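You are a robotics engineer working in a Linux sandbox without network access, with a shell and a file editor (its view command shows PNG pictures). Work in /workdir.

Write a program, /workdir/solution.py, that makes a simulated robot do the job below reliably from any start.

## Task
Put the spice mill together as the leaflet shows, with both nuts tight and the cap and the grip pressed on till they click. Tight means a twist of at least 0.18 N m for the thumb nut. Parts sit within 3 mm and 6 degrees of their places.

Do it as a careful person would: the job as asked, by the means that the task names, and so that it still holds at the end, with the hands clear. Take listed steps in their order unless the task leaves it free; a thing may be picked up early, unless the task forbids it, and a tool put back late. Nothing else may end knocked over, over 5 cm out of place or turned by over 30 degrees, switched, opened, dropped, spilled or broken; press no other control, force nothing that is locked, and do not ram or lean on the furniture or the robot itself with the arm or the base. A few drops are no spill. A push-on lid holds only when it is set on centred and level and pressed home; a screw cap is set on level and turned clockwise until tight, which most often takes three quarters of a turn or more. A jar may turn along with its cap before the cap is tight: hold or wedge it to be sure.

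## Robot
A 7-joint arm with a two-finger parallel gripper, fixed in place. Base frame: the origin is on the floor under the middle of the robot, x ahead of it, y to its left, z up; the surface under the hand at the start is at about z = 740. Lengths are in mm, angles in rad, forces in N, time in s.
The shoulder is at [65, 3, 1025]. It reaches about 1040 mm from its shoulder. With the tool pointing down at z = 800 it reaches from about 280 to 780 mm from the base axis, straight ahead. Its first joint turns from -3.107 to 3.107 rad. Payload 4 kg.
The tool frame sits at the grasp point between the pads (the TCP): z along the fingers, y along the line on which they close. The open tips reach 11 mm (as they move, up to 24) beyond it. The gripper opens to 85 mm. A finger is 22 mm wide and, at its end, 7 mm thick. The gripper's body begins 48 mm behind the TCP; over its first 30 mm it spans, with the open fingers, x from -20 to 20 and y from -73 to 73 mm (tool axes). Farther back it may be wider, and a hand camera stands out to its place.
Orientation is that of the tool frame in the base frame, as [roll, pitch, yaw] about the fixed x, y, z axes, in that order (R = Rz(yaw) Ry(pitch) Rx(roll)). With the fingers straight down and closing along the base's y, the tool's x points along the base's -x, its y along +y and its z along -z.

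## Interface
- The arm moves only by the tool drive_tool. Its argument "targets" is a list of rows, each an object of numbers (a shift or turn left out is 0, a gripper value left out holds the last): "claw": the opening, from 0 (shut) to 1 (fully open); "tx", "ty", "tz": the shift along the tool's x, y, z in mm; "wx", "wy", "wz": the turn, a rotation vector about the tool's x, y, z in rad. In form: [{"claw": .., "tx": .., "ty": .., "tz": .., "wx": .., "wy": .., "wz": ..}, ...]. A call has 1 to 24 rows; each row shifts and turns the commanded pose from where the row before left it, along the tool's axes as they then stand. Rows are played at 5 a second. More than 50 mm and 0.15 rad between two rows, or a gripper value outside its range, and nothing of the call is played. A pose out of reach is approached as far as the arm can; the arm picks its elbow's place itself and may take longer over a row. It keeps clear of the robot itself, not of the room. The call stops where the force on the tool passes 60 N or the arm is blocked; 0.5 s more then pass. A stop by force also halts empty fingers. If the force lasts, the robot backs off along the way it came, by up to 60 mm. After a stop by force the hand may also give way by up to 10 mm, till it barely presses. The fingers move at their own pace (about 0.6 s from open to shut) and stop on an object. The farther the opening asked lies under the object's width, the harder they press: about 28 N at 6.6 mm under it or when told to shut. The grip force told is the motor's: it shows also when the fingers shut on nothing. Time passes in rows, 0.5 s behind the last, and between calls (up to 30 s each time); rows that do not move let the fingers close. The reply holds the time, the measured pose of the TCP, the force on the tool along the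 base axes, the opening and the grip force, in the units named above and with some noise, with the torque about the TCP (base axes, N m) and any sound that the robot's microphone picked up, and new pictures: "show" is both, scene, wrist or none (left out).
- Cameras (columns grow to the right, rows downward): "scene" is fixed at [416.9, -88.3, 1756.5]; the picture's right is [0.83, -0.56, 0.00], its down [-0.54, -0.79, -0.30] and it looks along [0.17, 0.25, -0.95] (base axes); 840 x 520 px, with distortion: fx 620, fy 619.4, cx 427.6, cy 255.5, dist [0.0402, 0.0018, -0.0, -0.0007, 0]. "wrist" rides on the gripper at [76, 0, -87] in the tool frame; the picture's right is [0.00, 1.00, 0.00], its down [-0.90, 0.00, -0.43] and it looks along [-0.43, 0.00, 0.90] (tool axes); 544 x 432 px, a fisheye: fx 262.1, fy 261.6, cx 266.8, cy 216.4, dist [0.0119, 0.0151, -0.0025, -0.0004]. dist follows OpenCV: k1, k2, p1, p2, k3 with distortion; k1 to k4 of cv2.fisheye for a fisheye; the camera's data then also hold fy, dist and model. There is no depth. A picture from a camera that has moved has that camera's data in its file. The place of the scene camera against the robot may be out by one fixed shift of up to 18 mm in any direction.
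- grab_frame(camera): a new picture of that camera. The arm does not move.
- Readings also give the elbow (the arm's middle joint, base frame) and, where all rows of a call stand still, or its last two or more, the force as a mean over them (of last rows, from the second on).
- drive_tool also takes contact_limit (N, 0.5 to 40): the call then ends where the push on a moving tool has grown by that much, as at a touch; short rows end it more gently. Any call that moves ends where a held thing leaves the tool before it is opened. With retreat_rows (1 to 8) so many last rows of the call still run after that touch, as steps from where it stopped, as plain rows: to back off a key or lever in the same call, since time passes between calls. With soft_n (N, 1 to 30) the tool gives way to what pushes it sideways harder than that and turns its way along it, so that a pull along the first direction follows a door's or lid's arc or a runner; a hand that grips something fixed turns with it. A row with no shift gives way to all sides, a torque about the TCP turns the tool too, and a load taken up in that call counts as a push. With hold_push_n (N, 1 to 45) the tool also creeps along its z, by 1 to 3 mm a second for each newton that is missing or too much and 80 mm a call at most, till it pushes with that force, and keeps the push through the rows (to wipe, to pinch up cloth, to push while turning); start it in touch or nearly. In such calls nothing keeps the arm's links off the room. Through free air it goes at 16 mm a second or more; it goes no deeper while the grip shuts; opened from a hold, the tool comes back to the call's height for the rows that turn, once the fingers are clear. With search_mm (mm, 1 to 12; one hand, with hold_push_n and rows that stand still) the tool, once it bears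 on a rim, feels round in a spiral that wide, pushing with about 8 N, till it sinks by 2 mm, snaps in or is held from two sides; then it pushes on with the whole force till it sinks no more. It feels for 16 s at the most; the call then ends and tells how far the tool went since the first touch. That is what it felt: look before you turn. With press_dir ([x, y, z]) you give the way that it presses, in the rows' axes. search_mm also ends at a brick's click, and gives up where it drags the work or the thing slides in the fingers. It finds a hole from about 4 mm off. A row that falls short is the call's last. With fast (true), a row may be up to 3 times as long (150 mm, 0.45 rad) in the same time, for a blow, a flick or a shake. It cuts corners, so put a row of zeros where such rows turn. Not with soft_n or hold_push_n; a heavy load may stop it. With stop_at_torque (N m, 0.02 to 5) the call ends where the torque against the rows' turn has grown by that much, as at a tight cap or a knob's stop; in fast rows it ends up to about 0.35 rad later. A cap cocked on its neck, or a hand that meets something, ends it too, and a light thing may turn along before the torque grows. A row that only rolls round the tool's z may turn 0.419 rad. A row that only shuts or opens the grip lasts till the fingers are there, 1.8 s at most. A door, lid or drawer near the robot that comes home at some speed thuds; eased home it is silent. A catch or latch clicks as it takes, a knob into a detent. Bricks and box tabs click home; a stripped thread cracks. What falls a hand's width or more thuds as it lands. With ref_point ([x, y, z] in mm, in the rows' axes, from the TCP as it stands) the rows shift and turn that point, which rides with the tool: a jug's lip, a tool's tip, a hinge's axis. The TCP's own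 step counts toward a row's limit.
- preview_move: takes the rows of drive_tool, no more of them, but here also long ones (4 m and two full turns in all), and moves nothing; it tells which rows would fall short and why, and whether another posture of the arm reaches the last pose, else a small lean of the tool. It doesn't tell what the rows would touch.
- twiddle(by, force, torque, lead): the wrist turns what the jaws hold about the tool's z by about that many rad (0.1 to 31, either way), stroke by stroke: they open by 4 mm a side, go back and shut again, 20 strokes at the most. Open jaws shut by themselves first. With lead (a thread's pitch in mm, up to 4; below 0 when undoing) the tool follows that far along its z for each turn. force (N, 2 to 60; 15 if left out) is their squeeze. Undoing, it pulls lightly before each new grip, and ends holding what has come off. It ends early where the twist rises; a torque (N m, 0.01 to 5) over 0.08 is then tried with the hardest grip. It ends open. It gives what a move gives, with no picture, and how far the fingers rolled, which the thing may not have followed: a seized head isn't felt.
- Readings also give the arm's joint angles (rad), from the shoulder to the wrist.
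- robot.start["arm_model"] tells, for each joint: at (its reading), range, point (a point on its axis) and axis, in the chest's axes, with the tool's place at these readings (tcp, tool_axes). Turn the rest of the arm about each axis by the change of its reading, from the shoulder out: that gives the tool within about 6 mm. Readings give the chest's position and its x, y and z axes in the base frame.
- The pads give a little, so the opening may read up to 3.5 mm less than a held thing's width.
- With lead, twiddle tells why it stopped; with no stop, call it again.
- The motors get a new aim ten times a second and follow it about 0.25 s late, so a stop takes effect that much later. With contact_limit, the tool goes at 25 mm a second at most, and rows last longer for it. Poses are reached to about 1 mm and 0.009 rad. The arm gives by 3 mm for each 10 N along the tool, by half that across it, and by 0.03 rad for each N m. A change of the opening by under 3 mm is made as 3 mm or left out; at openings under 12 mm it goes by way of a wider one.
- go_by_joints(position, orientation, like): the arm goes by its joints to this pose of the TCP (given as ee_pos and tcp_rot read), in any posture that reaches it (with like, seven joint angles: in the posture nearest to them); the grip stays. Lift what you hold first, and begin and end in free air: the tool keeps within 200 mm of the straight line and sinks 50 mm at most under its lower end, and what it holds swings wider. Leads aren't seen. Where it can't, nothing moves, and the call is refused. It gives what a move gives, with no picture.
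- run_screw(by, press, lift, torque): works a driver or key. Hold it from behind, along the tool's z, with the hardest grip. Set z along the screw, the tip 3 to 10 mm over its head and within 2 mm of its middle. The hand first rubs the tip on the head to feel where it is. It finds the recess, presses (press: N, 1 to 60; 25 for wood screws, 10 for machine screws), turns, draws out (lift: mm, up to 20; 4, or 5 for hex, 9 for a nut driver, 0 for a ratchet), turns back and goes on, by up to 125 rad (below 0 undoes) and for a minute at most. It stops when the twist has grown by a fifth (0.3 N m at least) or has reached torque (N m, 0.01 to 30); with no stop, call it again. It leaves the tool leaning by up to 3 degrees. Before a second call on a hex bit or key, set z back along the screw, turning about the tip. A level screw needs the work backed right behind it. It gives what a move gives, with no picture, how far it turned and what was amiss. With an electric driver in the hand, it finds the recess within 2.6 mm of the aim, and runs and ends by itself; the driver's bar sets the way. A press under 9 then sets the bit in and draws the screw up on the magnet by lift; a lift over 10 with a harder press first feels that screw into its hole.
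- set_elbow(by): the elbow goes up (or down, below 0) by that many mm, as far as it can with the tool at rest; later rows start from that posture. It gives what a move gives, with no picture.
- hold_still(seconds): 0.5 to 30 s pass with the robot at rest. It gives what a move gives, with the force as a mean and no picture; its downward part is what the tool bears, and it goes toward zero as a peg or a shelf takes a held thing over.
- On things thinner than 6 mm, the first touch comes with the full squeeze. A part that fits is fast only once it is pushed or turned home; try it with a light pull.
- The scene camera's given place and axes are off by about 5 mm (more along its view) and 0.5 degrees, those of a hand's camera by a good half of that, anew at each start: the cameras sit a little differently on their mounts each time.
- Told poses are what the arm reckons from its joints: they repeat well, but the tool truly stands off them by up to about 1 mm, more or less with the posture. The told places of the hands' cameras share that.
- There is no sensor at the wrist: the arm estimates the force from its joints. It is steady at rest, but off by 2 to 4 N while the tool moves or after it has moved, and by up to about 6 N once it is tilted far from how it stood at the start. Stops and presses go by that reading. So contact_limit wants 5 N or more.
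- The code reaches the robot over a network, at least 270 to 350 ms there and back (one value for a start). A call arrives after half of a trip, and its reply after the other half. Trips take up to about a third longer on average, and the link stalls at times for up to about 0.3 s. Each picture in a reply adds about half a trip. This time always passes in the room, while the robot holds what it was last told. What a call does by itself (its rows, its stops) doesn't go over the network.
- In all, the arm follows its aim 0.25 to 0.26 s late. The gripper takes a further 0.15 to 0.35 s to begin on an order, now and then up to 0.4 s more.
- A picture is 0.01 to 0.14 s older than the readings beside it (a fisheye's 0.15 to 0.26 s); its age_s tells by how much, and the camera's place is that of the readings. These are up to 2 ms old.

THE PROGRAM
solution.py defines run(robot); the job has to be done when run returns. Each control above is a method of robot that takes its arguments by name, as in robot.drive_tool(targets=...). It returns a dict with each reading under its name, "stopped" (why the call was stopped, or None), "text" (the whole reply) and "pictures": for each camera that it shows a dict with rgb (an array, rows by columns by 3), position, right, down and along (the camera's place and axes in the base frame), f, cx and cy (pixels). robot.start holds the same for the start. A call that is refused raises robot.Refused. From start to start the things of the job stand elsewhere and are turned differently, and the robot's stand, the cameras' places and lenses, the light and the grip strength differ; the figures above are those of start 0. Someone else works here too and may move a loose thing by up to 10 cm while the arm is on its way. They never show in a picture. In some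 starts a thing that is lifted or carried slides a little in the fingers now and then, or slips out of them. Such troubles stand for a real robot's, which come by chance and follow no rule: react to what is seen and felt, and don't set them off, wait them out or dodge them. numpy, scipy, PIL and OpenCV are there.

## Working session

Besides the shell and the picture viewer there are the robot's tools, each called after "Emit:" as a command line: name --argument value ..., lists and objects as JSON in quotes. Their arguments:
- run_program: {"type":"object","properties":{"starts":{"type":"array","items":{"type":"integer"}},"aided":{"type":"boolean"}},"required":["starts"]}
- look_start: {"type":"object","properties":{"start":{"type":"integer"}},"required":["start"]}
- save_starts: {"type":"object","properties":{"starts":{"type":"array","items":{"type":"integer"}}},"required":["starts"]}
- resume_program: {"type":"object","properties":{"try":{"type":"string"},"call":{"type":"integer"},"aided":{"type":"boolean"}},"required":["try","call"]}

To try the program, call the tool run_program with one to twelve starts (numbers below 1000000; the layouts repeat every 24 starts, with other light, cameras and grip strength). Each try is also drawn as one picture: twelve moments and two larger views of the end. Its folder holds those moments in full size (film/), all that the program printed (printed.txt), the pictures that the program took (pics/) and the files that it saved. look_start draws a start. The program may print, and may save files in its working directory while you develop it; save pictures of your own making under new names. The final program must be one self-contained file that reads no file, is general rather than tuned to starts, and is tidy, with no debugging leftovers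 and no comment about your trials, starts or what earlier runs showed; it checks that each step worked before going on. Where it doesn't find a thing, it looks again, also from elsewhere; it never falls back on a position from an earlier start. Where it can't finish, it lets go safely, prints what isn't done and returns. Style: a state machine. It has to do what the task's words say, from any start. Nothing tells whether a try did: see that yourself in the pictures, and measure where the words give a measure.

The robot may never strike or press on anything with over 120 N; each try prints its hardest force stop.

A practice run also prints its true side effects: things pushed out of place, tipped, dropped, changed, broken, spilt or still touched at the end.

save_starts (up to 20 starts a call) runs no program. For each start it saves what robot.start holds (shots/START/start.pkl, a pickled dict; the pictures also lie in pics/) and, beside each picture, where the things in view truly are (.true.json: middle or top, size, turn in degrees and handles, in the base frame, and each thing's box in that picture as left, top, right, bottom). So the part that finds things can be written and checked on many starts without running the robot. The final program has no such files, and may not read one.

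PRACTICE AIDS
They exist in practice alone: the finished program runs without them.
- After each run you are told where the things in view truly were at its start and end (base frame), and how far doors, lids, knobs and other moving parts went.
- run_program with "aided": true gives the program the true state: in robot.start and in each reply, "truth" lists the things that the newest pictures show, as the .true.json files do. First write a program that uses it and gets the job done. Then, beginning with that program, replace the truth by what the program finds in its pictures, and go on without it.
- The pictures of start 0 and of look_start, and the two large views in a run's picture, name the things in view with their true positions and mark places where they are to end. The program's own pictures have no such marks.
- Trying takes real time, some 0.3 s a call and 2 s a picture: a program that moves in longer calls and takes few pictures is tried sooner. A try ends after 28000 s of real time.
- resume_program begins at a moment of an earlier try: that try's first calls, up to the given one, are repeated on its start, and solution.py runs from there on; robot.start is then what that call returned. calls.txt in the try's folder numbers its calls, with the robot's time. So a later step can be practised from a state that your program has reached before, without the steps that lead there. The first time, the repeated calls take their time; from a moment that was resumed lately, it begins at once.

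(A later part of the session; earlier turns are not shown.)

```bash
cd /workdir/dev; cat geo0.py parts.py
```

```text
import collections
import contextlib
import enum
import functools
import heapq
import itertools
import math
import re

import cv2
import numpy as np
from scipy.optimize import minimize
from scipy.spatial.transform import Rotation

X, Y, UP = np.eye(3)


# ---------------------------------------------------------------- geometry

def unit(v):
    v = np.asarray(v, float)
    return v / (np.linalg.norm(v, axis=-1, keepdims=True) + 1e-12)


def wrap(angle, period=2 * math.pi):
    return (angle + period / 2) % period - period / 2


def turn(vector):
    return cv2.Rodrigues(np.asarray(vector, float))[0]


def turn_of(matrix):
    return Rotation.from_matrix(matrix).as_rotvec()


def heading(v):
    return math.atan2(v[1], v[0])


def level(angle):
    return np.array([math.cos(angle), math.sin(angle), 0.0])


def angle_between(a, b):
    return math.atan2(np.linalg.norm(np.cross(a, b)), np.dot(a, b))


def swing(a, b):
    """The shortest turn that takes direction a to direction b."""
    return turn(unit(np.cross(a, b)) * angle_between(a, b))


class Pose:
    """A rigid placement: axes R and origin p."""

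    def __init__(self, p=(0, 0, 0), R=None):
        self.p = np.array(p, float)
        self.R = np.eye(3) if R is None else np.array(R, float)

    def __matmul__(self, other):
        return Pose(self.p + self.R @ other.p, self.R @ other.R)

    def __call__(self, points):
        return np.asarray(points, float) @ self.R.T + self.p

    def inv(self):
        return Pose(-self.R.T @ self.p, self.R.T)

    def shifted(self, by):
        return Pose(self.p + by, self.R)

    def turned(self, vector, about=None):
        about = self.p if about is None else about
        Q = turn(vector)
        return Pose(about + Q @ (self.p - about), Q @ self.R)

    @property
    def yaw(self):
        return heading(self.R[:, 0])

    @property
    def tilt(self):
        return angle_between(self.R[:, 2], UP)


def upright(p, yaw=0.0):
    return Pose(p, turn(UP * yaw))


def square_up(matrix):
    u, _, vt = np.linalg.svd(matrix)
    return u @ vt


# ---------------------------------------------------------------- shapes

class Box:
    def __init__(self, xs, ys, zs, paint=None):
        self.lo, self.hi = np.array([xs, ys, zs], float).T
        self.paint = paint

    def inside(self, P, margin):
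        return np.all((P > self.lo + margin) & (P < self.hi - margin), axis=-1)

    def creases(self, gap):
        points, tangents = [], []
        for a in range(3):
            b, c = (a + 1) % 3, (a + 2) % 3
            along = spread(self.lo[a], self.hi[a], gap)
            for vb in (self.lo[b], self.hi[b]):
                for vc in (self.lo[c], self.hi[c]):
                    P = np.zeros((len(along), 3))
                    P[:, a], P[:, b], P[:, c] = along, vb, vc
                    points.append(P)
                    tangents.append(np.tile(np.eye(3)[a], (len(along), 1)))
        return np.vstack(points), np.vstack(tangents)

    def skin(self, gap):
        points, normals = [], []
        for a in range(3):
            b, c = (a + 1) % 3, (a + 2) % 3
            B, C = np.meshgrid(spread(self.lo[b], self.hi[b], gap), spread(self.lo[c], self.hi[c], gap))
            for value, sign in ((self.lo[a], -1), (self.hi[a], 1)):
                P = np.zeros((B.size, 3))
                P[:, a], P[:, b], P[:, c] = value, B.ravel(), C.ravel()
                points.append(P)
                normals.append(np.tile(sign * np.eye(3)[a], (B.size, 1)))
        return np.vstack(points), np.vstack(normals)

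    def outline(self, eye, gap):
        return np.zeros((0, 3)), np.zeros((0, 3)), np.zeros((0, 3))


class Lathe:
    """A turned solid; the profile (radius, height) runs up its outer side."""

    def __init__(self, profile, paint=None, at=(0, 0, 0), axis=UP):
        self.profile = np.array(profile, float)
        self.paint = paint
        self.place = Pose(at, swing(UP, np.asarray(axis, float)))
        r, z = self.profile[:, 0].max(), self.profile[:, 1]
        corners = self.place([[-r, -r, z.min()], [r, r, z.max()]])
        self.lo, self.hi = corners.min(0), corners.max(0)

    def inside(self, P, margin):
        Q = self.place.inv()(P)
        r, z = self.profile.T
        limit = np.interp(Q[..., 2], z + 1e-6 * np.arange(len(z)), r)
        return ((np.hypot(Q[..., 0], Q[..., 1]) < limit - margin)
                & (Q[..., 2] > z[0] + margin) & (Q[..., 2] < z[-1] - margin))

    def circle(self, r, z, gap):
        a = spread(0, 2 * math.pi * r, min(gap, max(0.5 * r, 1.0))) / r
        out = np.stack([np.cos(a), np.sin(a), 0 * a], 1)
        return self.place(out * r + UP * z), out @ self.place.R.T

    def creases(self, gap):
        rings = [self.circle(r, z, gap) for r, z in self.profile]
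        return np.vstack([P for P, _ in rings]), np.cross(self.place.R[:, 2], np.vstack([N for _, N in rings]))

    def skin(self, gap):
        line = np.vstack([[0, self.profile[0, 1]], self.profile, [0, self.profile[-1, 1]]])
        points, normals = [], []
        for a, b in zip(line[:-1], line[1:]):
            length = np.linalg.norm(b - a)
            dr, dz = (b - a) / length
            for s in spread(0, length, gap):
                P, out = self.circle(a[0] + s * dr, a[1] + s * dz, gap)
                points.append(P)
                normals.append(out * dz - self.place.R[:, 2] * dr)
        return np.vstack(points), np.vstack(normals)

    def outline(self, eye, gap):
        """Where the curved sides turn away from an eye: points, tangents and normals."""
        e = self.place.inv()(eye)
        rho, phi = math.hypot(e[0], e[1]), heading(e)
        rows = [np.zeros((0, 9))]
        for (r0, z0), (r1, z1) in zip(self.profile[:-1], self.profile[1:]):
            if z1 - z0 < 0.01:
                continue
            slope = (r1 - r0) / (z1 - z0)
            cos = (r0 + slope * (e[2] - z0)) / (rho + 1e-9)
            if abs(cos) >= 1:
                continue
            s = spread(0, z1 - z0, gap)[:, None]
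            for side in (-1, 1):
                out = level(phi + side * math.acos(cos))
                along = out * slope + UP
                P = out * r0 + UP * z0 + s * along
                rows.append(np.hstack([P, np.tile(np.r_[unit(along), unit(out - slope * UP)], (len(P), 1))]))
        rows = np.vstack(rows)
        return self.place(rows[:, :3]), rows[:, 3:6] @ self.place.R.T, rows[:, 6:] @ self.place.R.T


def spread(lo, hi, gap):
    n = max(1, round(abs(hi - lo) / gap))
    return lo + (np.arange(n) + 0.5) * (hi - lo) / n


def rod(r, z0, z1, paint=None, x=0.0):
    return Lathe([(r, z0), (r, z1)], paint, (x, 0, 0))


def slab(length, width, z0, z1, paint=None, x=0.0):
    return Box((x - length / 2, x + length / 2), (-width / 2, width / 2), (z0, z1), paint)


class Shape:
    """Solids added in order, where one with no paint is cut out, with the edges and faces that a camera sees."""

    def __init__(self, solids, gap=2.0):
        self.solids, self.gap, self.templates = solids, gap, {}
        self.lo = np.min([s.lo for s in solids if s.paint], 0)
        self.hi = np.max([s.hi for s in solids if s.paint], 0)
        self.middle = (self.lo + self.hi) / 2
        self.radius = np.linalg.norm(self.hi - self.lo) / 2
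        P, T = (np.vstack(a) for a in zip(*(s.creases(gap) for s in solids)))
        U = unit(np.cross(T, [0.3, 0.5, 0.81]))
        a = spread(0, 2 * math.pi, 0.13)[:, None, None]
        filled = self.inside(P + 0.2 * (np.cos(a) * U + np.sin(a) * np.cross(T, U))).mean(0)
        keep = (filled > 0.05) & (filled < 0.95) & (abs(filled - 0.5) > 0.07)
        self.edge_points, self.edge_tangents = P[keep], T[keep]
        skins = [s.skin(1.5 * gap) for s in solids]
        P = np.vstack([P for P, _ in skins])
        N = np.vstack([N if s.paint else -N for s, (_, N) in zip(solids, skins)])
        paints = np.concatenate([[s.paint or solids[0].paint] * len(P) for s, (P, _) in zip(solids, skins)])
        keep = self.inside(P - 0.2 * N) & ~self.inside(P + 0.2 * N)
        self.skin_points, self.skin_normals, self.skin_paints = P[keep], N[keep], paints[keep]

    def inside(self, P, margin=0.0):
        flat = P.reshape(-1, 3)
        result = np.zeros(len(flat), bool)
        near = np.flatnonzero(np.all((flat > self.lo + margin) & (flat < self.hi - margin), axis=1))
        if len(near):
            Q, hit = flat[near], np.zeros(len(near), bool)
            for s in self.solids:
                hit = hit | s.inside(Q, margin) if s.paint else hit & ~s.inside(Q, -margin)
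            result[near] = hit
        return result.reshape(P.shape[:-1])

    def hides(self, P, eye, margin=0.25):
        """Which points lie behind this shape as seen from the eye."""
        ray = unit(eye - P) + 1e-9
        a, b = (self.lo - P) / ray, (self.hi - P) / ray
        first, last = np.maximum(np.minimum(a, b).max(1), 0.3), np.maximum(a, b).min(1)
        crossing = np.flatnonzero(last > first)
        hidden = np.zeros(len(P), bool)
        if len(crossing):
            first, last = first[crossing, None], last[crossing, None]
            steps = int(np.clip((last - first).max() / 1.5, 8, 36))
            s = first + (last - first) * spread(0, 1, 1 / steps) ** 1.5
            hidden[crossing] = self.inside(P[crossing, None] + s[..., None] * ray[crossing, None], margin).any(1)
        return hidden

    def edges(self, eye):
        """Points and tangents of the edges that an eye sees."""
        P, T, N = (np.vstack(a) for a in zip(*(s.outline(eye, self.gap) for s in self.solids if s.paint)))
        keep = self.inside(P - 0.2 * N) & ~self.inside(P + 0.2 * N)
        P, T = np.vstack([self.edge_points, P[keep]]), np.vstack([self.edge_tangents, T[keep]])
        seen = ~self.hides(P, eye)
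        return P[seen], T[seen]

    def faces(self, eye, most=150):
        """Surface points that an eye sees, with their paints."""
        facing = np.einsum('ij,ij->i', unit(eye - self.skin_points), self.skin_normals)
        index = np.flatnonzero(facing > 0.3)
        index = index[np.linspace(0, len(index) - 1, min(len(index), most)).astype(int)]
        index = index[~self.hides(self.skin_points[index], eye)]
        return self.skin_points[index], self.skin_paints[index]

    def template(self, eye):
        """A thinned-out copy of edges() and faces(), shared among nearby eyes."""
        away = eye - self.middle
        key = tuple(np.round(unit(away) * 8).astype(int)) + (round(3 * math.log(np.linalg.norm(away))),)
        if key not in self.templates:
            P, T = self.edges(eye)
            index = np.linspace(0, len(P) - 1, min(len(P), 140)).astype(int)
            self.templates[key] = (P[index], T[index], *self.faces(eye, 70))
        return self.templates[key]


class Boxes:
    """A rough bulk made of boxes, given by their lowest and highest corners."""

    def __init__(self, lo, hi):
        self.lo, self.hi = np.atleast_2d(lo), np.atleast_2d(hi)
        self.corners = np.vstack([np.where(high, self.hi, self.lo) for high in itertools.product((0, 1), repeat=3)])

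    def hides(self, P, eye, margin):
        ray = (P - eye)[:, None] + 1e-9
        a, b = (self.lo + margin - eye) / ray, (self.hi - margin - eye) / ray
        first, last = np.minimum(a, b).max(2), np.maximum(a, b).min(2)
        return ((first < last) & (first > 0) & (first < 1)).any(1)

    def gap(self, P, most=20.0):
        """The distance to the nearest of the points, if less than `most`."""
        P = P[np.all((P > self.lo.min(0) - most) & (P < self.hi.max(0) + most), axis=1), None]
        outside = np.maximum(np.maximum(self.lo - P, P - self.hi), 0)
        return math.sqrt(np.einsum('ijk,ijk->ij', outside, outside).min(initial=most ** 2))


# ---------------------------------------------------------------- the things

TABLE = 740.0
STUD = 68.0
CRANK = 75.0
TRAY_FLOOR = 4.6


def both_ends(make):
    return [make(-STUD), make(STUD)]


def tray(paint):
    return Shape([slab(238.5, 268.5, 0, 12, paint), slab(230, 260, TRAY_FLOOR, 12)], gap=5)


SHAPES = {
    'body': Shape([slab(189.4, 109.2, 1.5, 13.5, 'black'), slab(163.8, 57.9, 13.5, 69.7, 'brown'),
                   slab(60.3, 40, 49.7, 69.7), Box((-52.25, 52.25), (-29, 23), (13.5, 49.7)),
                   Box((-34, 34), (-29.5, -28.9), (53.5, 65.5), 'brass'),
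                   *both_ends(lambda x: rod(2.9, 69.7, 103.3, 'steel', x)),
                   *both_ends(lambda x: rod(5, 0, 1.5, 'black', x)),
                   slab(60.3, 13.8, 53, 58.3, 'steel'), rod(9, 58.3, 67.6, 'steel'), rod(5.1, 58.3, 67.6)], gap=2.5),
    'drawer': Shape([slab(101.6, 50.3, 0, 34, 'wood'), slab(92.3, 41, 4, 34),
                     Lathe([(3, 0), (3, 8.9), (8.75, 8.9), (8.75, 18.4)], 'brass', (0, -25.15, 19.8), (0, -1, 0))]),
    'deck': Shape([slab(164.2, 58.2, 0, 11.9, 'wood'), rod(20.9, 0, 11.9),
                   *both_ends(lambda x: rod(8.8, 11.9, 21.7, 'brass', x)),
                   *both_ends(lambda x: rod(3.55, 0, 21.7, None, x))]),
    'ring': Shape([Lathe([(20, 0), (20, 10), (27, 10), (27, 20)], 'white'), rod(16.1, 0, 20)], gap=1.5),
    'spindle': Shape([rod(4.5, 0, 13.7, 'steel'), Lathe([(12.6, 13.7), (12.6, 21.7), (6.9, 36.2)], 'white'),
                      rod(4.9, 36.2, 100, 'steel'), slab(7.2, 7.2, 100, 109, 'steel'),
                      Lathe([(2.85, 109), (2.85, 117), (1.6, 120)], 'steel')], gap=1.5),
    'hopper': Shape([slab(161.7, 24.1, 0, 3.7, 'brass'),
                     Lathe([(26.9, 0), (26.9, 3.7), (20.7, 3.7), (28.95, 26.6), (28.95, 44)], 'brass'),
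                     Lathe([(17.7, 0), (26.2, 26.6), (26.2, 44)]), *both_ends(lambda x: rod(3.65, 0, 3.7, None, x)),
                     slab(53, 4.8, 35, 40.5, 'brass'), rod(8.6, 32, 40.5, 'brass'), rod(5.5, 32, 40.5)], gap=1.5),
    'nut': Shape([Lathe([(8, 0), (8, 4.5), (12.65, 4.5), (12.65, 14.5)], 'steel'), rod(3.6, 0, 14.5)], gap=1.2),
    'cover': Shape([Lathe([(29, 0), (29, 7.9), (27, 10)], 'brown'), rod(5.45, 0, 10)], gap=1.5),
    'collar': Shape([rod(11.9, 0, 9.7, 'red'), rod(5.6, 0, 9.7)], gap=1.2),
    'arm': Shape([slab(21.8, 21.8, 0, 9.7, 'black'), Box((10.9, CRANK), (-5.75, 5.75), (0, 8.9), 'black'),
                  rod(9.95, 0, 9.7, 'black', CRANK), slab(8.2, 8.2, 0, 9.7),
                  Lathe([(2.9, 9.7), (2.9, 19), (1.75, 22)], 'steel', (CRANK, 0, 0))], gap=1.5),
    'cap': Shape([Lathe([(8.95, 0), (8.95, 12.9), (5, 17)], 'brass'), rod(3.2, 0, 12)], gap=1.0),
    'grip': Shape([Lathe([(10, 0), (10, 12), (14, 18.5), (14, 28.7), (9, 33.7)], 'wood'), rod(3.2, 0, 13)], gap=1.2),
    'socket': Shape([rod(10, 0, 13.4, 'teal'), rod(5, 0, 13.4)]),
    'teal tray': tray('teal'),
    'blue tray': tray('blue'),
}

# How often a thing repeats in one turn about its upright axis; 0 for a round one.
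REPEATS = {'body': 1, 'drawer': 1, 'arm': 1, 'deck': 2, 'hopper': 2, 'spindle': 4, 'teal tray': 2, 'blue tray': 2}

# The ways in which a thing can rest on a flat top, as turns in degrees about its x and y.
RESTS = {
    'drawer': [(0, 0), (-90, 0), (180, 0)],
    'deck': [(0, 0), (180, 0)],
    'ring': [(0, 0), (180, 0), (0, 90)],
    'spindle': [(0, 0), (0, 95)],
    'hopper': [(0, 0), (180, 0)],
    'nut': [(0, 0), (180, 0), (0, 90)],
    'cover': [(0, 0), (180, 0), (0, 90)],
    'collar': [(0, 0), (0, 90)],
    'arm': [(0, 0), (90, 0), (-90, 0), (180, 9)],
    'cap': [(0, 0), (0, 90), (180, 0)],
    'grip': [(0, 78), (0, 90), (0, 0), (180, 0)],
}


def rests(kind):
    return [turn([0, math.radians(b), 0]) @ turn([math.radians(a), 0, 0]) for a, b in RESTS.get(kind, [(0, 0)])]


class Thing:
    """A shape at a pose, with how well the last picture bore that pose out."""

    def __init__(self, kind, pose, match=0.0):
        self.kind, self.shape, self.pose, self.match = kind, SHAPES[kind], pose, match

    def at(self, pose):
        return Thing(self.kind, pose)

    @property
    def middle(self):
        return self.pose(self.shape.middle)

    def points(self):
        return self.pose(np.vstack([self.shape.edge_points, self.shape.skin_points[::3]]))

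    def holds(self, P):
        return self.shape.inside(self.pose.inv()(P))

    def spans(self, P):
        """Whether points lie over this flat thing."""
        offsets = (np.asarray(P)[..., :2] - self.pose.p[:2]) @ self.pose.R[:2, :2]
        return np.all(abs(offsets) < self.shape.hi[:2], axis=-1)

    def overlaps(self, other):
        return other.holds(self.pose(self.shape.skin_points - 1.5 * self.shape.skin_normals)).mean() > 0.04

    def touches(self, other):
        """Whether it stands on the other thing, or nearly."""
        return any(other.holds(self.points - UP * drop).any() for drop in (2, 5, 8))


def carried(things, old, new):
    """The things as they stand once what bears them has been slid over the table from one pose to another."""
    move = upright(new.p, wrap(new.yaw - old.yaw)) @ Pose(-old.p)
    return [t.at(move @ t.pose) for t in things]


def resting(kind, R, middle, floor):
    """A thing turned by R, its middle over the given spot and its lowest point on the floor."""
    shape = SHAPES[kind]
    p = np.asarray(middle, float)[:2] - (R @ shape.middle)[:2]
    return Thing(kind, Pose([*p, floor - (shape.edge_points @ R[2]).min()], R))


# ---------------------------------------------------------------- the hand's bulk

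def tip_reach(opening):
    """How far the fingertips stand beyond the TCP."""
    return math.sqrt(57 ** 2 - (opening / 2 - 5.5) ** 2) - 32.6


@functools.lru_cache(None)
def hand_shape(opening):
    half, tip = opening / 2, tip_reach(opening)
    swung = 0.8 * (1 - opening / 85)
    knuckle = np.array([30.6 + 31.7 * math.cos(swung - 0.12), -83.5 + 31.7 * math.sin(swung - 0.12)])
    halves = [(11, half, half + 7.3, tip - 38, tip), (8, half + 7, half + 14, tip - 38, tip - 6),
              (14, half, half + 17, tip - 52, tip - 38), (14, half + 10, half + 31, tip - 57, tip - 45),
              (20, 0, 38, -80, -48), (40, 0, 44, -145, -78), (47, 0, 47, -350, -145)]
    for width, a, b in ((19.5, np.array([13.2, -77.5]), np.array([half + 8.3, tip - 52])),
                        (13.5, knuckle, np.array([half + 25.7, tip - 51]))):
        for y, z in np.linspace(a, b, 6):
            halves.append((width, y - 6.5, y + 6.5, z - 6, z + 6))
    lo = [(-w, y, z0) for w, y0, y1, z0, _ in halves for y in (y0, -y1)]
    hi = [(w, y, z1) for w, y0, y1, _, z1 in halves for y in (y1, -y0)]
    return Boxes(lo + [(40, -26, -130), (40, -50, -215)], hi + [(106, 26, -67), (100, 50, -140)])
```

```bash
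cd /workdir/dev; cat sight.py
```

```text
# ---------------------------------------------------------------- pictures

BORDER = 100


def sample(image, uv):
    flat = uv.reshape(-1, 2).astype(np.float32)
    padded = np.resize(flat, (-(-len(flat) // 1024), 1024, 2))
    values = cv2.remap(image, padded, None, cv2.INTER_LINEAR, borderMode=cv2.BORDER_REPLICATE)
    return values.reshape(-1, *image.shape[2:])[:len(flat)].reshape(*uv.shape[:-1], *image.shape[2:])


def ramp(x, zero, one):
    return np.clip((x - zero) / (one - zero), 0, 1)


def paint_maps(rgb):
    """For each paint, how much each pixel looks like it; the grey table sets white."""
    pixels = rgb[::3, ::3].reshape(-1, 3)
    grey = pixels[(np.ptp(pixels, axis=1) < 0.42 * pixels.mean(1)) & (pixels.mean(1) > 90) & (pixels.max(1) < 250)]
    white = np.median(grey, 0) if len(grey) > 200 else np.full(3, 190.0)
    even = rgb * (white.mean() / white).astype(np.float32) + 8
    red, blue = np.log(even[..., 0] / even[..., 1]), np.log(even[..., 2] / even[..., 1])
    light = (even.max(2) - 8) / max(float(white.mean()), 150.0)
    plain = ramp(abs(red), 0.3, 0.15) * ramp(abs(blue), 0.25, 0.12)
    return {
        'black': ramp(abs(red), 0.35, 0.2) * ramp(abs(blue - 0.05), 0.35, 0.2) * ramp(light, 0.7, 0.45),
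        'white': plain * ramp(light, 0.4, 0.7),
        'steel': np.maximum(plain * ramp(light, 0.1, 0.3), 0.4),
        'blue': ramp(red, -0.05, -0.18) * ramp(blue, 0.1, 0.2),
        'teal': ramp(red, -0.12, -0.28) * ramp(abs(blue), 0.22, 0.12),
        'brass': ramp(blue, -0.3, -0.6) * ramp(red, 0.75, 0.5),
        'brown': ramp(red, 0.22, 0.38) * ramp(red, 1.3, 0.9) * ramp(blue, 0.1, -0.1) * ramp(blue, -0.95, -0.7),
        'red': ramp(red, 0.45, 0.8) * ramp(blue, -0.35, -0.2),
        'wood': np.maximum(ramp(red, 0.45, 0.3) * ramp(blue, -0.1, -0.2) * ramp(blue, -0.85, -0.6),
                           0.7 * ramp(light, 0.55, 0.4) * ramp(blue, -0.3, -0.5)) * ramp(red, -0.03, 0.05),
    }


def edge_maps(rgb):
    """For eight directions, how clear an edge facing that way runs within a pixel of each pixel."""
    gx, gy = (cv2.Sobel(rgb, cv2.CV_32F, *d, scale=1 / 8) for d in ((1, 0), (0, 1)))
    xx, yy, xy = (gx * gx).sum(2), (gy * gy).sum(2), (gx * gy).sum(2)
    facing = 0.5 * np.arctan2(2 * xy, xx - yy)
    slope = np.sqrt(xx + yy)
    rows, columns = np.indices(slope.shape, np.float32)
    beside = [cv2.remap(slope, columns + k * np.cos(facing), rows + k * np.sin(facing), cv2.INTER_LINEAR)
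              for k in (-1, 1)]
    clear = ramp(slope / (rgb.mean(2) + 40), 0.025, 0.11) * (slope >= np.maximum(*beside))
    maps = [(clear * np.cos(facing - k * math.pi / 8) ** 12).astype(np.float32) for k in range(8)]
    return np.stack([0.75 * cv2.dilate(m, np.ones((3, 3))) + 0.25 * m for m in maps])


class View:
    """A picture with its camera. `mount` corrects the camera's told place; `hand` is what the hand hides."""

    def __init__(self, picture, mount=None):
        self.told = Pose(picture['position'],
                         square_up(np.array([picture['right'], picture['down'], picture['along']], float).T))
        self.place = self.told @ (mount or Pose())
        self.focal = np.array([picture['f'], picture.get('fy', picture['f'])])
        self.centre = np.array([picture['cx'], picture['cy']])
        self.dist = np.array(picture['dist'], float)
        self.fisheye = picture['model'] == 'fisheye'
        self.rgb = cv2.GaussianBlur(picture['rgb'].astype(np.float32), (0, 0), 0.6)
        self.tool, self.hand = None, None
        self.levels = {}

    def pixels(self, P):
        x, y, z = np.moveaxis(self.place.inv()(P), -1, 0)
        if self.fisheye:
            r = np.hypot(x, y) + 1e-9
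            t = np.arctan2(r, z)
            k, t2 = self.dist, np.minimum(t * t, 2.0)
            gain = t * (1 + t2 * (k[0] + t2 * (k[1] + t2 * (k[2] + t2 * k[3])))) / r
            a, b = x * gain, y * gain
        else:
            k1, k2, p1, p2, k3 = self.dist
            x, y = x / z, y / z
            r2 = x * x + y * y
            gain = 1 + r2 * (k1 + r2 * (k2 + r2 * k3))
            a = x * gain + 2 * p1 * x * y + p2 * (r2 + 2 * x * x)
            b = y * gain + p1 * (r2 + 2 * y * y) + 2 * p2 * x * y
        return np.stack([a, b], -1) * self.focal + self.centre

    def shows(self, P, others=()):
        """Which points are in the picture and not behind the hand or the other things."""
        uv = self.pixels(P)
        seen = np.all((uv > 5) & (uv < np.array(self.rgb.shape[1::-1]) - 5), axis=1)
        if self.fisheye:
            seen &= np.linalg.norm(uv - self.centre, axis=1) < 265
        hiders = [(t.shape, t.pose, 0.0) for t in others] + ([(self.hand, self.tool, -1.2)] if self.hand else [])
        for bulk, pose, margin in hiders:
            back = pose.inv()
            seen[seen] = ~bulk.hides(back(P[seen]), back(self.place.p), margin)
        return seen

    def across(self, P, T):
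        """Pixels of edge points, and the edges' normals in the picture."""
        uv = self.pixels(P)
        along = unit(self.pixels(P + 0.1 * T) - uv)
        return uv, np.stack([-along[:, 1], along[:, 0]], 1)

    def find_edges(self, uv, normal, reach):
        """The offset along each normal to the best edge within reach, and how clear that edge is."""
        step = 0.5
        s = np.arange(-reach - 1, reach + 1.01, step)
        tangent = np.stack([normal[:, 1], -normal[:, 0]], 1)
        line = uv[:, None] + s[:, None] * normal[:, None]
        colour = sum(sample(self.rgb, line + k * tangent[:, None]) for k in (-1, 0, 1)) / 3
        slope = np.linalg.norm(colour[:, 2:] - colour[:, :-2], axis=2)
        s = s[1:-1]
        clear = slope / (colour[:, 1:-1].mean(2) + 40)
        peak = (slope[:, 1:-1] >= slope[:, :-2]) & (slope[:, 1:-1] > slope[:, 2:])
        merit = peak * np.minimum(clear[:, 1:-1], 0.25) * np.exp(-0.5 * (s[1:-1] / (0.7 * reach)) ** 2)
        rows, best = np.arange(len(uv)), merit.argmax(1) + 1
        a, b, c = (slope[rows, best + k] for k in (-1, 0, 1))
        offset = s[best] + step * np.clip(0.5 * (a - c) / (a - 2 * b + c - 1e-9), -0.5, 0.5)
        return offset, ramp(clear[rows, best], 0.025, 0.125) * (merit.max(1) > 0)

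    def paints(self):
        return paint_maps(self.rgb)

    def maps(self, shrink):
        """The eight edge maps and then the paint maps, of the picture made smaller by `shrink`."""
        if shrink not in self.levels:
            def small(image):
                return cv2.resize(image, None, fx=1 / shrink, fy=1 / shrink, interpolation=cv2.INTER_AREA)
            maps = np.concatenate([edge_maps(small(self.rgb)), [small(m) for m in self.paints.values()]])
            self.levels[shrink] = np.pad(maps.astype(np.float32), ((0, 0), (BORDER, BORDER), (BORDER, BORDER)))
        return self.levels[shrink]

    def scale(self, p):
        """Pixels to the millimetre at a point."""
        return self.focal[0] / np.linalg.norm(p - self.place.p)


# ---------------------------------------------------------------- fitting shapes to pictures

def seen_edges(view, thing, others):
    P, T = thing.shape.edges(thing.pose.inv()(view.place.p))
    seen = view.shows(thing.pose(P), others)
    return P[seen], T[seen]


def share_shown(view, thing, others):
    """How much of a thing the hand, the other things and the picture's frame leave in view."""
    faces = thing.shape.template(thing.pose.inv()(view.place.p))[2]
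    return view.shows(thing.pose(faces), others).mean() if len(faces) else 0.0


def misfit(view, pose, P, T, reach):
    """For edge points: their places, pixels moved per millimetre, offsets to the picture's edges, weights."""
    W = pose(P)
    uv, normal = view.across(W, T @ pose.R.T)
    offset, clear = view.find_edges(uv, normal, reach)
    gain = np.stack([np.einsum('ij,ij->i', view.pixels(W + 0.01 * e) - uv, normal) / 0.01 for e in np.eye(3)], 1)
    return W, gain, offset, 0.6 * clear / (1 + (offset / (0.3 * reach)) ** 2) ** 2


def paint_match(view, thing, others):
    """How well a picture shows a thing's paints where its faces should be, from 0 to 1."""
    F, paints = thing.shape.faces(thing.pose.inv()(view.place.p))
    seen = view.shows(thing.pose(F), others)
    if not seen.any():
        return 0.0
    uv, paints = view.pixels(thing.pose(F[seen])), paints[seen]
    likeness = [sample(view.paints[p], uv[paints == p]) for p in set(paints)]
    worst = min([a.mean() for a in likeness if len(a) >= 4], default=1.0)
    return float(ramp(np.concatenate(likeness).mean(), 0.1, 0.65) * ramp(worst, -0.2, 0.25))


def edge_support(view, thing, others):
    """A thing's edges in a picture: their pixels, their normals, and how well the picture bears each out."""
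    P, T = seen_edges(view, thing, others)
    if len(P) < 20:
        return np.zeros((0, 2)), np.zeros((0, 2)), np.zeros(0)
    uv, normal = view.across(thing.pose(P), T @ thing.pose.R.T)
    offset, clear = view.find_edges(uv, normal, 2)
    return uv, normal, np.sqrt(clear) * np.exp(-0.5 * (offset / 0.7) ** 2)


def rate(view, thing, others=()):
    """How well a picture bears out a thing's pose, from 0 to 1, mainly by its edges."""
    support = edge_support(view, thing, others)[2]
    return float(support.mean() * (0.7 + 0.3 * paint_match(view, thing, others))) if len(support) else 0.0


def fit(views, thing, slack, others=(), reaches=(5, 3, 2, 2), axes=np.eye(3), pivot=None, prior=None):
    """Slide a thing onto the pictures' edges.

    `slack` tells how far it may stray from `prior`: three shifts and three turns about `pivot`, along `axes`.
    """
    prior = prior or thing.pose
    anchor = thing.shape.middle if pivot is None else prior.inv()(pivot)
    basis = np.kron(np.eye(2), axes)
    stiffness = basis @ np.diag(1 / np.square(slack)) @ basis.T
    pose, edges = thing.pose, None
    for k, reach in enumerate(reaches):
        if k % 2 == 0:
            edges = [seen_edges(view, thing.at(pose), others) for view in views]
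        for _ in range(2):
            H = stiffness.copy()
            g = -stiffness @ np.r_[pose(anchor) - prior(anchor), turn_of(pose.R @ prior.R.T)]
            for view, (P, T) in zip(views, edges):
                if len(P):
                    W, gain, offset, weight = misfit(view, pose, P, T, reach)
                    J = np.c_[gain, np.cross(W - pose(anchor), gain)]
                    H += J.T @ (J * weight[:, None])
                    g += J.T @ (weight * offset)
            x = np.linalg.solve(H, g)
            pose = pose.turned(x[3:], pose(anchor)).shifted(x[:3])
    found = thing.at(pose)
    found.match = float(np.mean([rate(view, found, others) for view in views]))
    return found


def fit_mount(views, thing, others):
    """Fit the wrist camera's true place on its mount together with a thing that the views show from all sides."""
    stiffness = 1 / np.square([3, 3, 5, 0.008, 0.008, 0.008, 20, 20, 0.01, 0.0001, 0.0001, 0.5])
    mount, pose, guesses = Pose(), thing.pose, []
    for view in views:
        view.place = view.told
        seeds = [slide(view, thing.at(pose.shifted(view.told.R[:, 2] * d)), 9)[1] for d in (-9, -4.5, 0, 4.5, 9)]
        fits = [fit([view], seed, (3, 3, 3, 0.005, 0.005, 0.03), others) for seed in seeds]
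        guesses.append(max(fits, key=lambda t: t.match))
    for number, reach in enumerate((4, 4, 3, 3, 2, 2)):
        H = np.diag(stiffness)
        g = -stiffness * np.r_[mount.p, turn_of(mount.R), pose.p - thing.pose.p, turn_of(pose.R @ thing.pose.R.T)]
        for view, guess in zip(views, guesses):
            P, T = seen_edges(view, thing.at(pose), others)
            W, gain, offset, weight = misfit(view, pose, P, T, reach)
            if number == 0:
                offset, weight = np.sum(gain * (guess.pose(P) - W), axis=1), np.full(len(P), guess.match ** 4)
            own = gain @ view.place.R
            J = np.c_[-own, -np.cross(view.place.inv()(W), own), gain, np.cross(W - pose.p, gain)]
            H += J.T @ (J * weight[:, None]) / 4
            g += J.T @ (weight * offset) / 4
        x = np.linalg.solve(H, g)
        mount, pose = mount @ Pose(x[:3], turn(x[3:6])), pose.turned(x[9:]).shifted(x[6:9])
        for view in views:
            view.place = view.told @ mount
    return mount, Thing(thing.kind, pose, np.mean([rate(view, thing.at(pose), others) for view in views]))


def outline_match(view, tray):
    """How clearly a tray's paint ends where its rim should be, from 0 to 1."""
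    outward = np.array([X, Y, -X, -Y]).repeat(60, axis=0)
    along = np.tile(np.linspace(-0.9, 0.9, 60), 4)[:, None]
    rim = tray.shape.hi * (outward + along * np.cross(UP, outward) + UP)
    inner, outer = (tray.pose(rim + by * outward) for by in (-2, 2))
    paint, shown = view.paints[tray.shape.skin_paints[0]], view.shows(outer)
    contrast = sample(paint, view.pixels(inner)) - sample(paint, view.pixels(outer))
    return float(contrast @ shown / max(shown.sum(), len(rim) / 3))


def fit_outline(view, tray):
    """Slide a tray to where its paint ends along its rim, whose many close edges would mislead a fit by edges."""
    def placed(x):
        return tray.at(upright([*(tray.pose.p[:2] + x[:2]), TABLE], tray.pose.yaw + x[2] / tray.shape.hi[1]))

    best = minimize(lambda x: -outline_match(view, placed(x)), np.zeros(3), method='Nelder-Mead',
                    options={'initial_simplex': 4 * np.eye(4, 3), 'xatol': 0.1, 'fatol': 1e-3})
    return Thing(tray.kind, placed(best.x).pose, -best.fun)


def faces_right_way(views, body):
    """Whether the body's front is where its pose says: the label there is yellower than the wood beside it."""
    def yellowness(view, P):
        red, green, blue = sample(view.rgb, view.pixels(P)).T
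        return np.median((green - blue) / (red - blue + 12))

    def evidence(pose):
        label, wood = (pose([(side * x, -29.5, z) for side in (-1, 1) for x in xs for z in (56, 58, 60, 62)])
                       for xs in (range(1, 31, 2), range(42, 72, 2)))
        total = 0.0
        for view in views:
            facing = unit(label.mean(0) - view.place.p) @ pose.R[:, 1]
            seen = [P[view.shows(P)] for P in (label, wood)]
            if facing > 0.1 and all(map(len, seen)):
                total += facing * (yellowness(view, seen[0]) - yellowness(view, seen[1]) - 0.14)
        return total

    return evidence(body.pose) > evidence(body.pose.turned(UP * math.pi))


def shrink_for(view, thing):
    return next((s for s in (1, 1.5, 2, 3, 4) if thing.shape.radius * view.scale(thing.middle) / s < 30), 6)


def scores(view, thing, shrink, n):
    """How well a thing suits the picture, made smaller by `shrink`, at each shift by up to n pixels."""
    P, T, F, paints = thing.shape.template(thing.pose.inv()(view.place.p))
    uv, normal = view.across(thing.pose(P), T @ thing.pose.R.T)
    layers = np.r_[np.round(np.arctan2(normal[:, 1], normal[:, 0]) * 8 / math.pi).astype(int) % 8,
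                   [8 + list(view.paints).index(p) for p in paints]].astype(int)
    weights = np.r_[np.full(len(P), 0.6 / len(P)), np.full(len(F), 0.4 / max(len(F), 1))]
    uv = np.round((np.vstack([uv, view.pixels(thing.pose(F))]) + 0.5) / shrink - 0.5).astype(int)
    windows = np.lib.stride_tricks.sliding_window_view(view.maps(shrink), (2 * n + 1, 2 * n + 1), axis=(1, 2))
    columns, rows = (np.clip(uv[:, k] + BORDER - n, 0, windows.shape[2 - k] - 1) for k in (0, 1))
    return np.tensordot(weights.astype(np.float32), windows[layers, rows, columns], 1)


def slide(view, thing, span):
    """Shift a thing by up to `span` over the table to where it suits the picture best: (score, thing)."""
    shrink = shrink_for(view, thing)
    gain = (view.pixels(thing.middle + np.eye(3)[:2]) - view.pixels(thing.middle)).T / shrink
    n = min(int(span * np.abs(gain).max()) + 1, BORDER // 2 - 1)
    score = scores(view, thing, shrink, n)
    row, column = np.unravel_index(score.argmax(), score.shape)
    shift = np.r_[np.linalg.solve(gain, [column - n, row - n]), 0]
    return float(score.max()), thing.at(thing.pose.shifted(shift))


CUBE = np.array(list(itertools.product(np.linspace(-1, 1, 15), repeat=3)))


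def float_about(views, thing, span, floor, blur=1):
    """Shift a thing by up to `span` any way above the floor to where it suits all pictures best: (score, thing)."""
    shifts, total = CUBE * span, 0.0
    shifts[:, 2] = np.maximum(shifts[:, 2], floor - thing.pose(thing.shape.edge_points)[:, 2].min())
    for view in views:
        shrink = shrink_for(view, thing) * blur
        moves = shifts @ (view.pixels(thing.middle + np.eye(3)) - view.pixels(thing.middle)) / shrink
        n = min(int(np.abs(moves).max()) + 1, BORDER // 2 - 1)
        total = total + sample(scores(view, thing, shrink, n), moves + n)
    return float(total.max()) / len(views), thing.at(thing.pose.shifted(shifts[total.argmax()]))


def headings(view, thing, around=math.pi):
    """The thing turned about the vertical in steps that its template can tell apart."""
    flat = abs(thing.pose.R[2, 2]) > 0.99
    repeats = REPEATS.get(thing.kind, 0) if flat else 1
    if repeats == 0:
        return [thing]
    step = 3.0 * shrink_for(view, thing) / (thing.shape.radius * view.scale(thing.middle))
    limit = min(around, math.pi / repeats)
    return [thing.at(thing.pose.turned(UP * a, thing.middle)) for a in spread(-limit, limit, min(step, 0.25))]


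def climb(best, beside, refit, merit=lambda thing: thing.match, margin=0.0):
    """Fit anew from poses beside the best fit for as long as that betters it, since close edges trap a fit."""
    for _ in range(4):
        trial = max(map(refit, beside(best)), key=merit)
        gain = merit(trial) - merit(best)
        if gain > margin:
            best = trial
        if gain < margin + 0.02:
            break
    return best


RESTING = (20, 20, 0.3, 0.001, 0.001, 0.5)


def spot(view, seeds, span, others=(), keep=3):
    """The best fits, best first, of things that rest within `span` of the seeds."""
    scored = sorted((slide(view, seed, span) for seed in seeds), key=lambda s: -s[0])
    chosen = []
    for _, thing in scored:
        if len(chosen) < keep and not any(np.linalg.norm(thing.middle - t.middle) < 0.4 * thing.shape.radius
                                          and np.linalg.norm(turn_of(thing.pose.R @ t.pose.R.T)) < 0.2 for t in chosen):
            chosen.append(thing)
    fits = [fit([view], t, RESTING, others, (2 * shrink_for(view, t) + 1, 3, 2, 2)) for t in chosen]
    best = max(fits, key=lambda t: t.match, default=None)
    if best and 0.25 < best.match < 0.75:
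        nudge = 1.8 * shrink_for(view, best) / view.scale(best.middle)
        spins = [k * nudge / best.shape.radius for k in (-4, -2.5, -1, 1, 2.5, 4)] * (best.kind in REPEATS)

        def beside(thing):
            return ([thing.pose.shifted(nudge * level(thing.pose.yaw + k * math.pi / 2)) for k in range(4)]
                    + [thing.pose.turned(UP * a, thing.middle) for a in spins])

        fits.append(climb(best, beside, lambda pose: fit([view], best.at(pose), RESTING, others, (4, 2, 2))))
    return sorted(fits, key=lambda t: -t.match)


def unlike(scored, most):
    """The best of (score, thing) pairs, leaving out those that are turned and placed much like a better one."""
    kept = {}
    for score, thing in sorted(scored, key=lambda pair: -pair[0]):
        lengthwise = thing.pose.R[:, 0] * (REPEATS.get(thing.kind) in (1, 2))
        key = np.r_[thing.pose.R[:, 2], lengthwise, thing.middle / (1.5 * thing.shape.radius)]
        if len(kept) < most and all(np.linalg.norm(key - other) > 0.3 for other in kept):
            kept[tuple(key)] = score, thing
    return [thing for _, thing in kept.values()]


def square_heading(view, centre):
    """How a small level square, seen from straight above, is turned; up to a quarter turn."""
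    x, y = np.meshgrid(*[np.arange(-7, 7.1, 0.25)] * 2)
    patch = sample(view.rgb.mean(2), view.pixels(centre + np.stack([x, y, 0 * x], -1)))
    gy, gx = np.gradient(patch)
    weight = np.hypot(gx, gy) * ramp(np.hypot(x, y), 6.0, 4.8)
    return np.angle(np.sum(weight * np.exp(4j * np.arctan2(gy, gx)))) / 4
```

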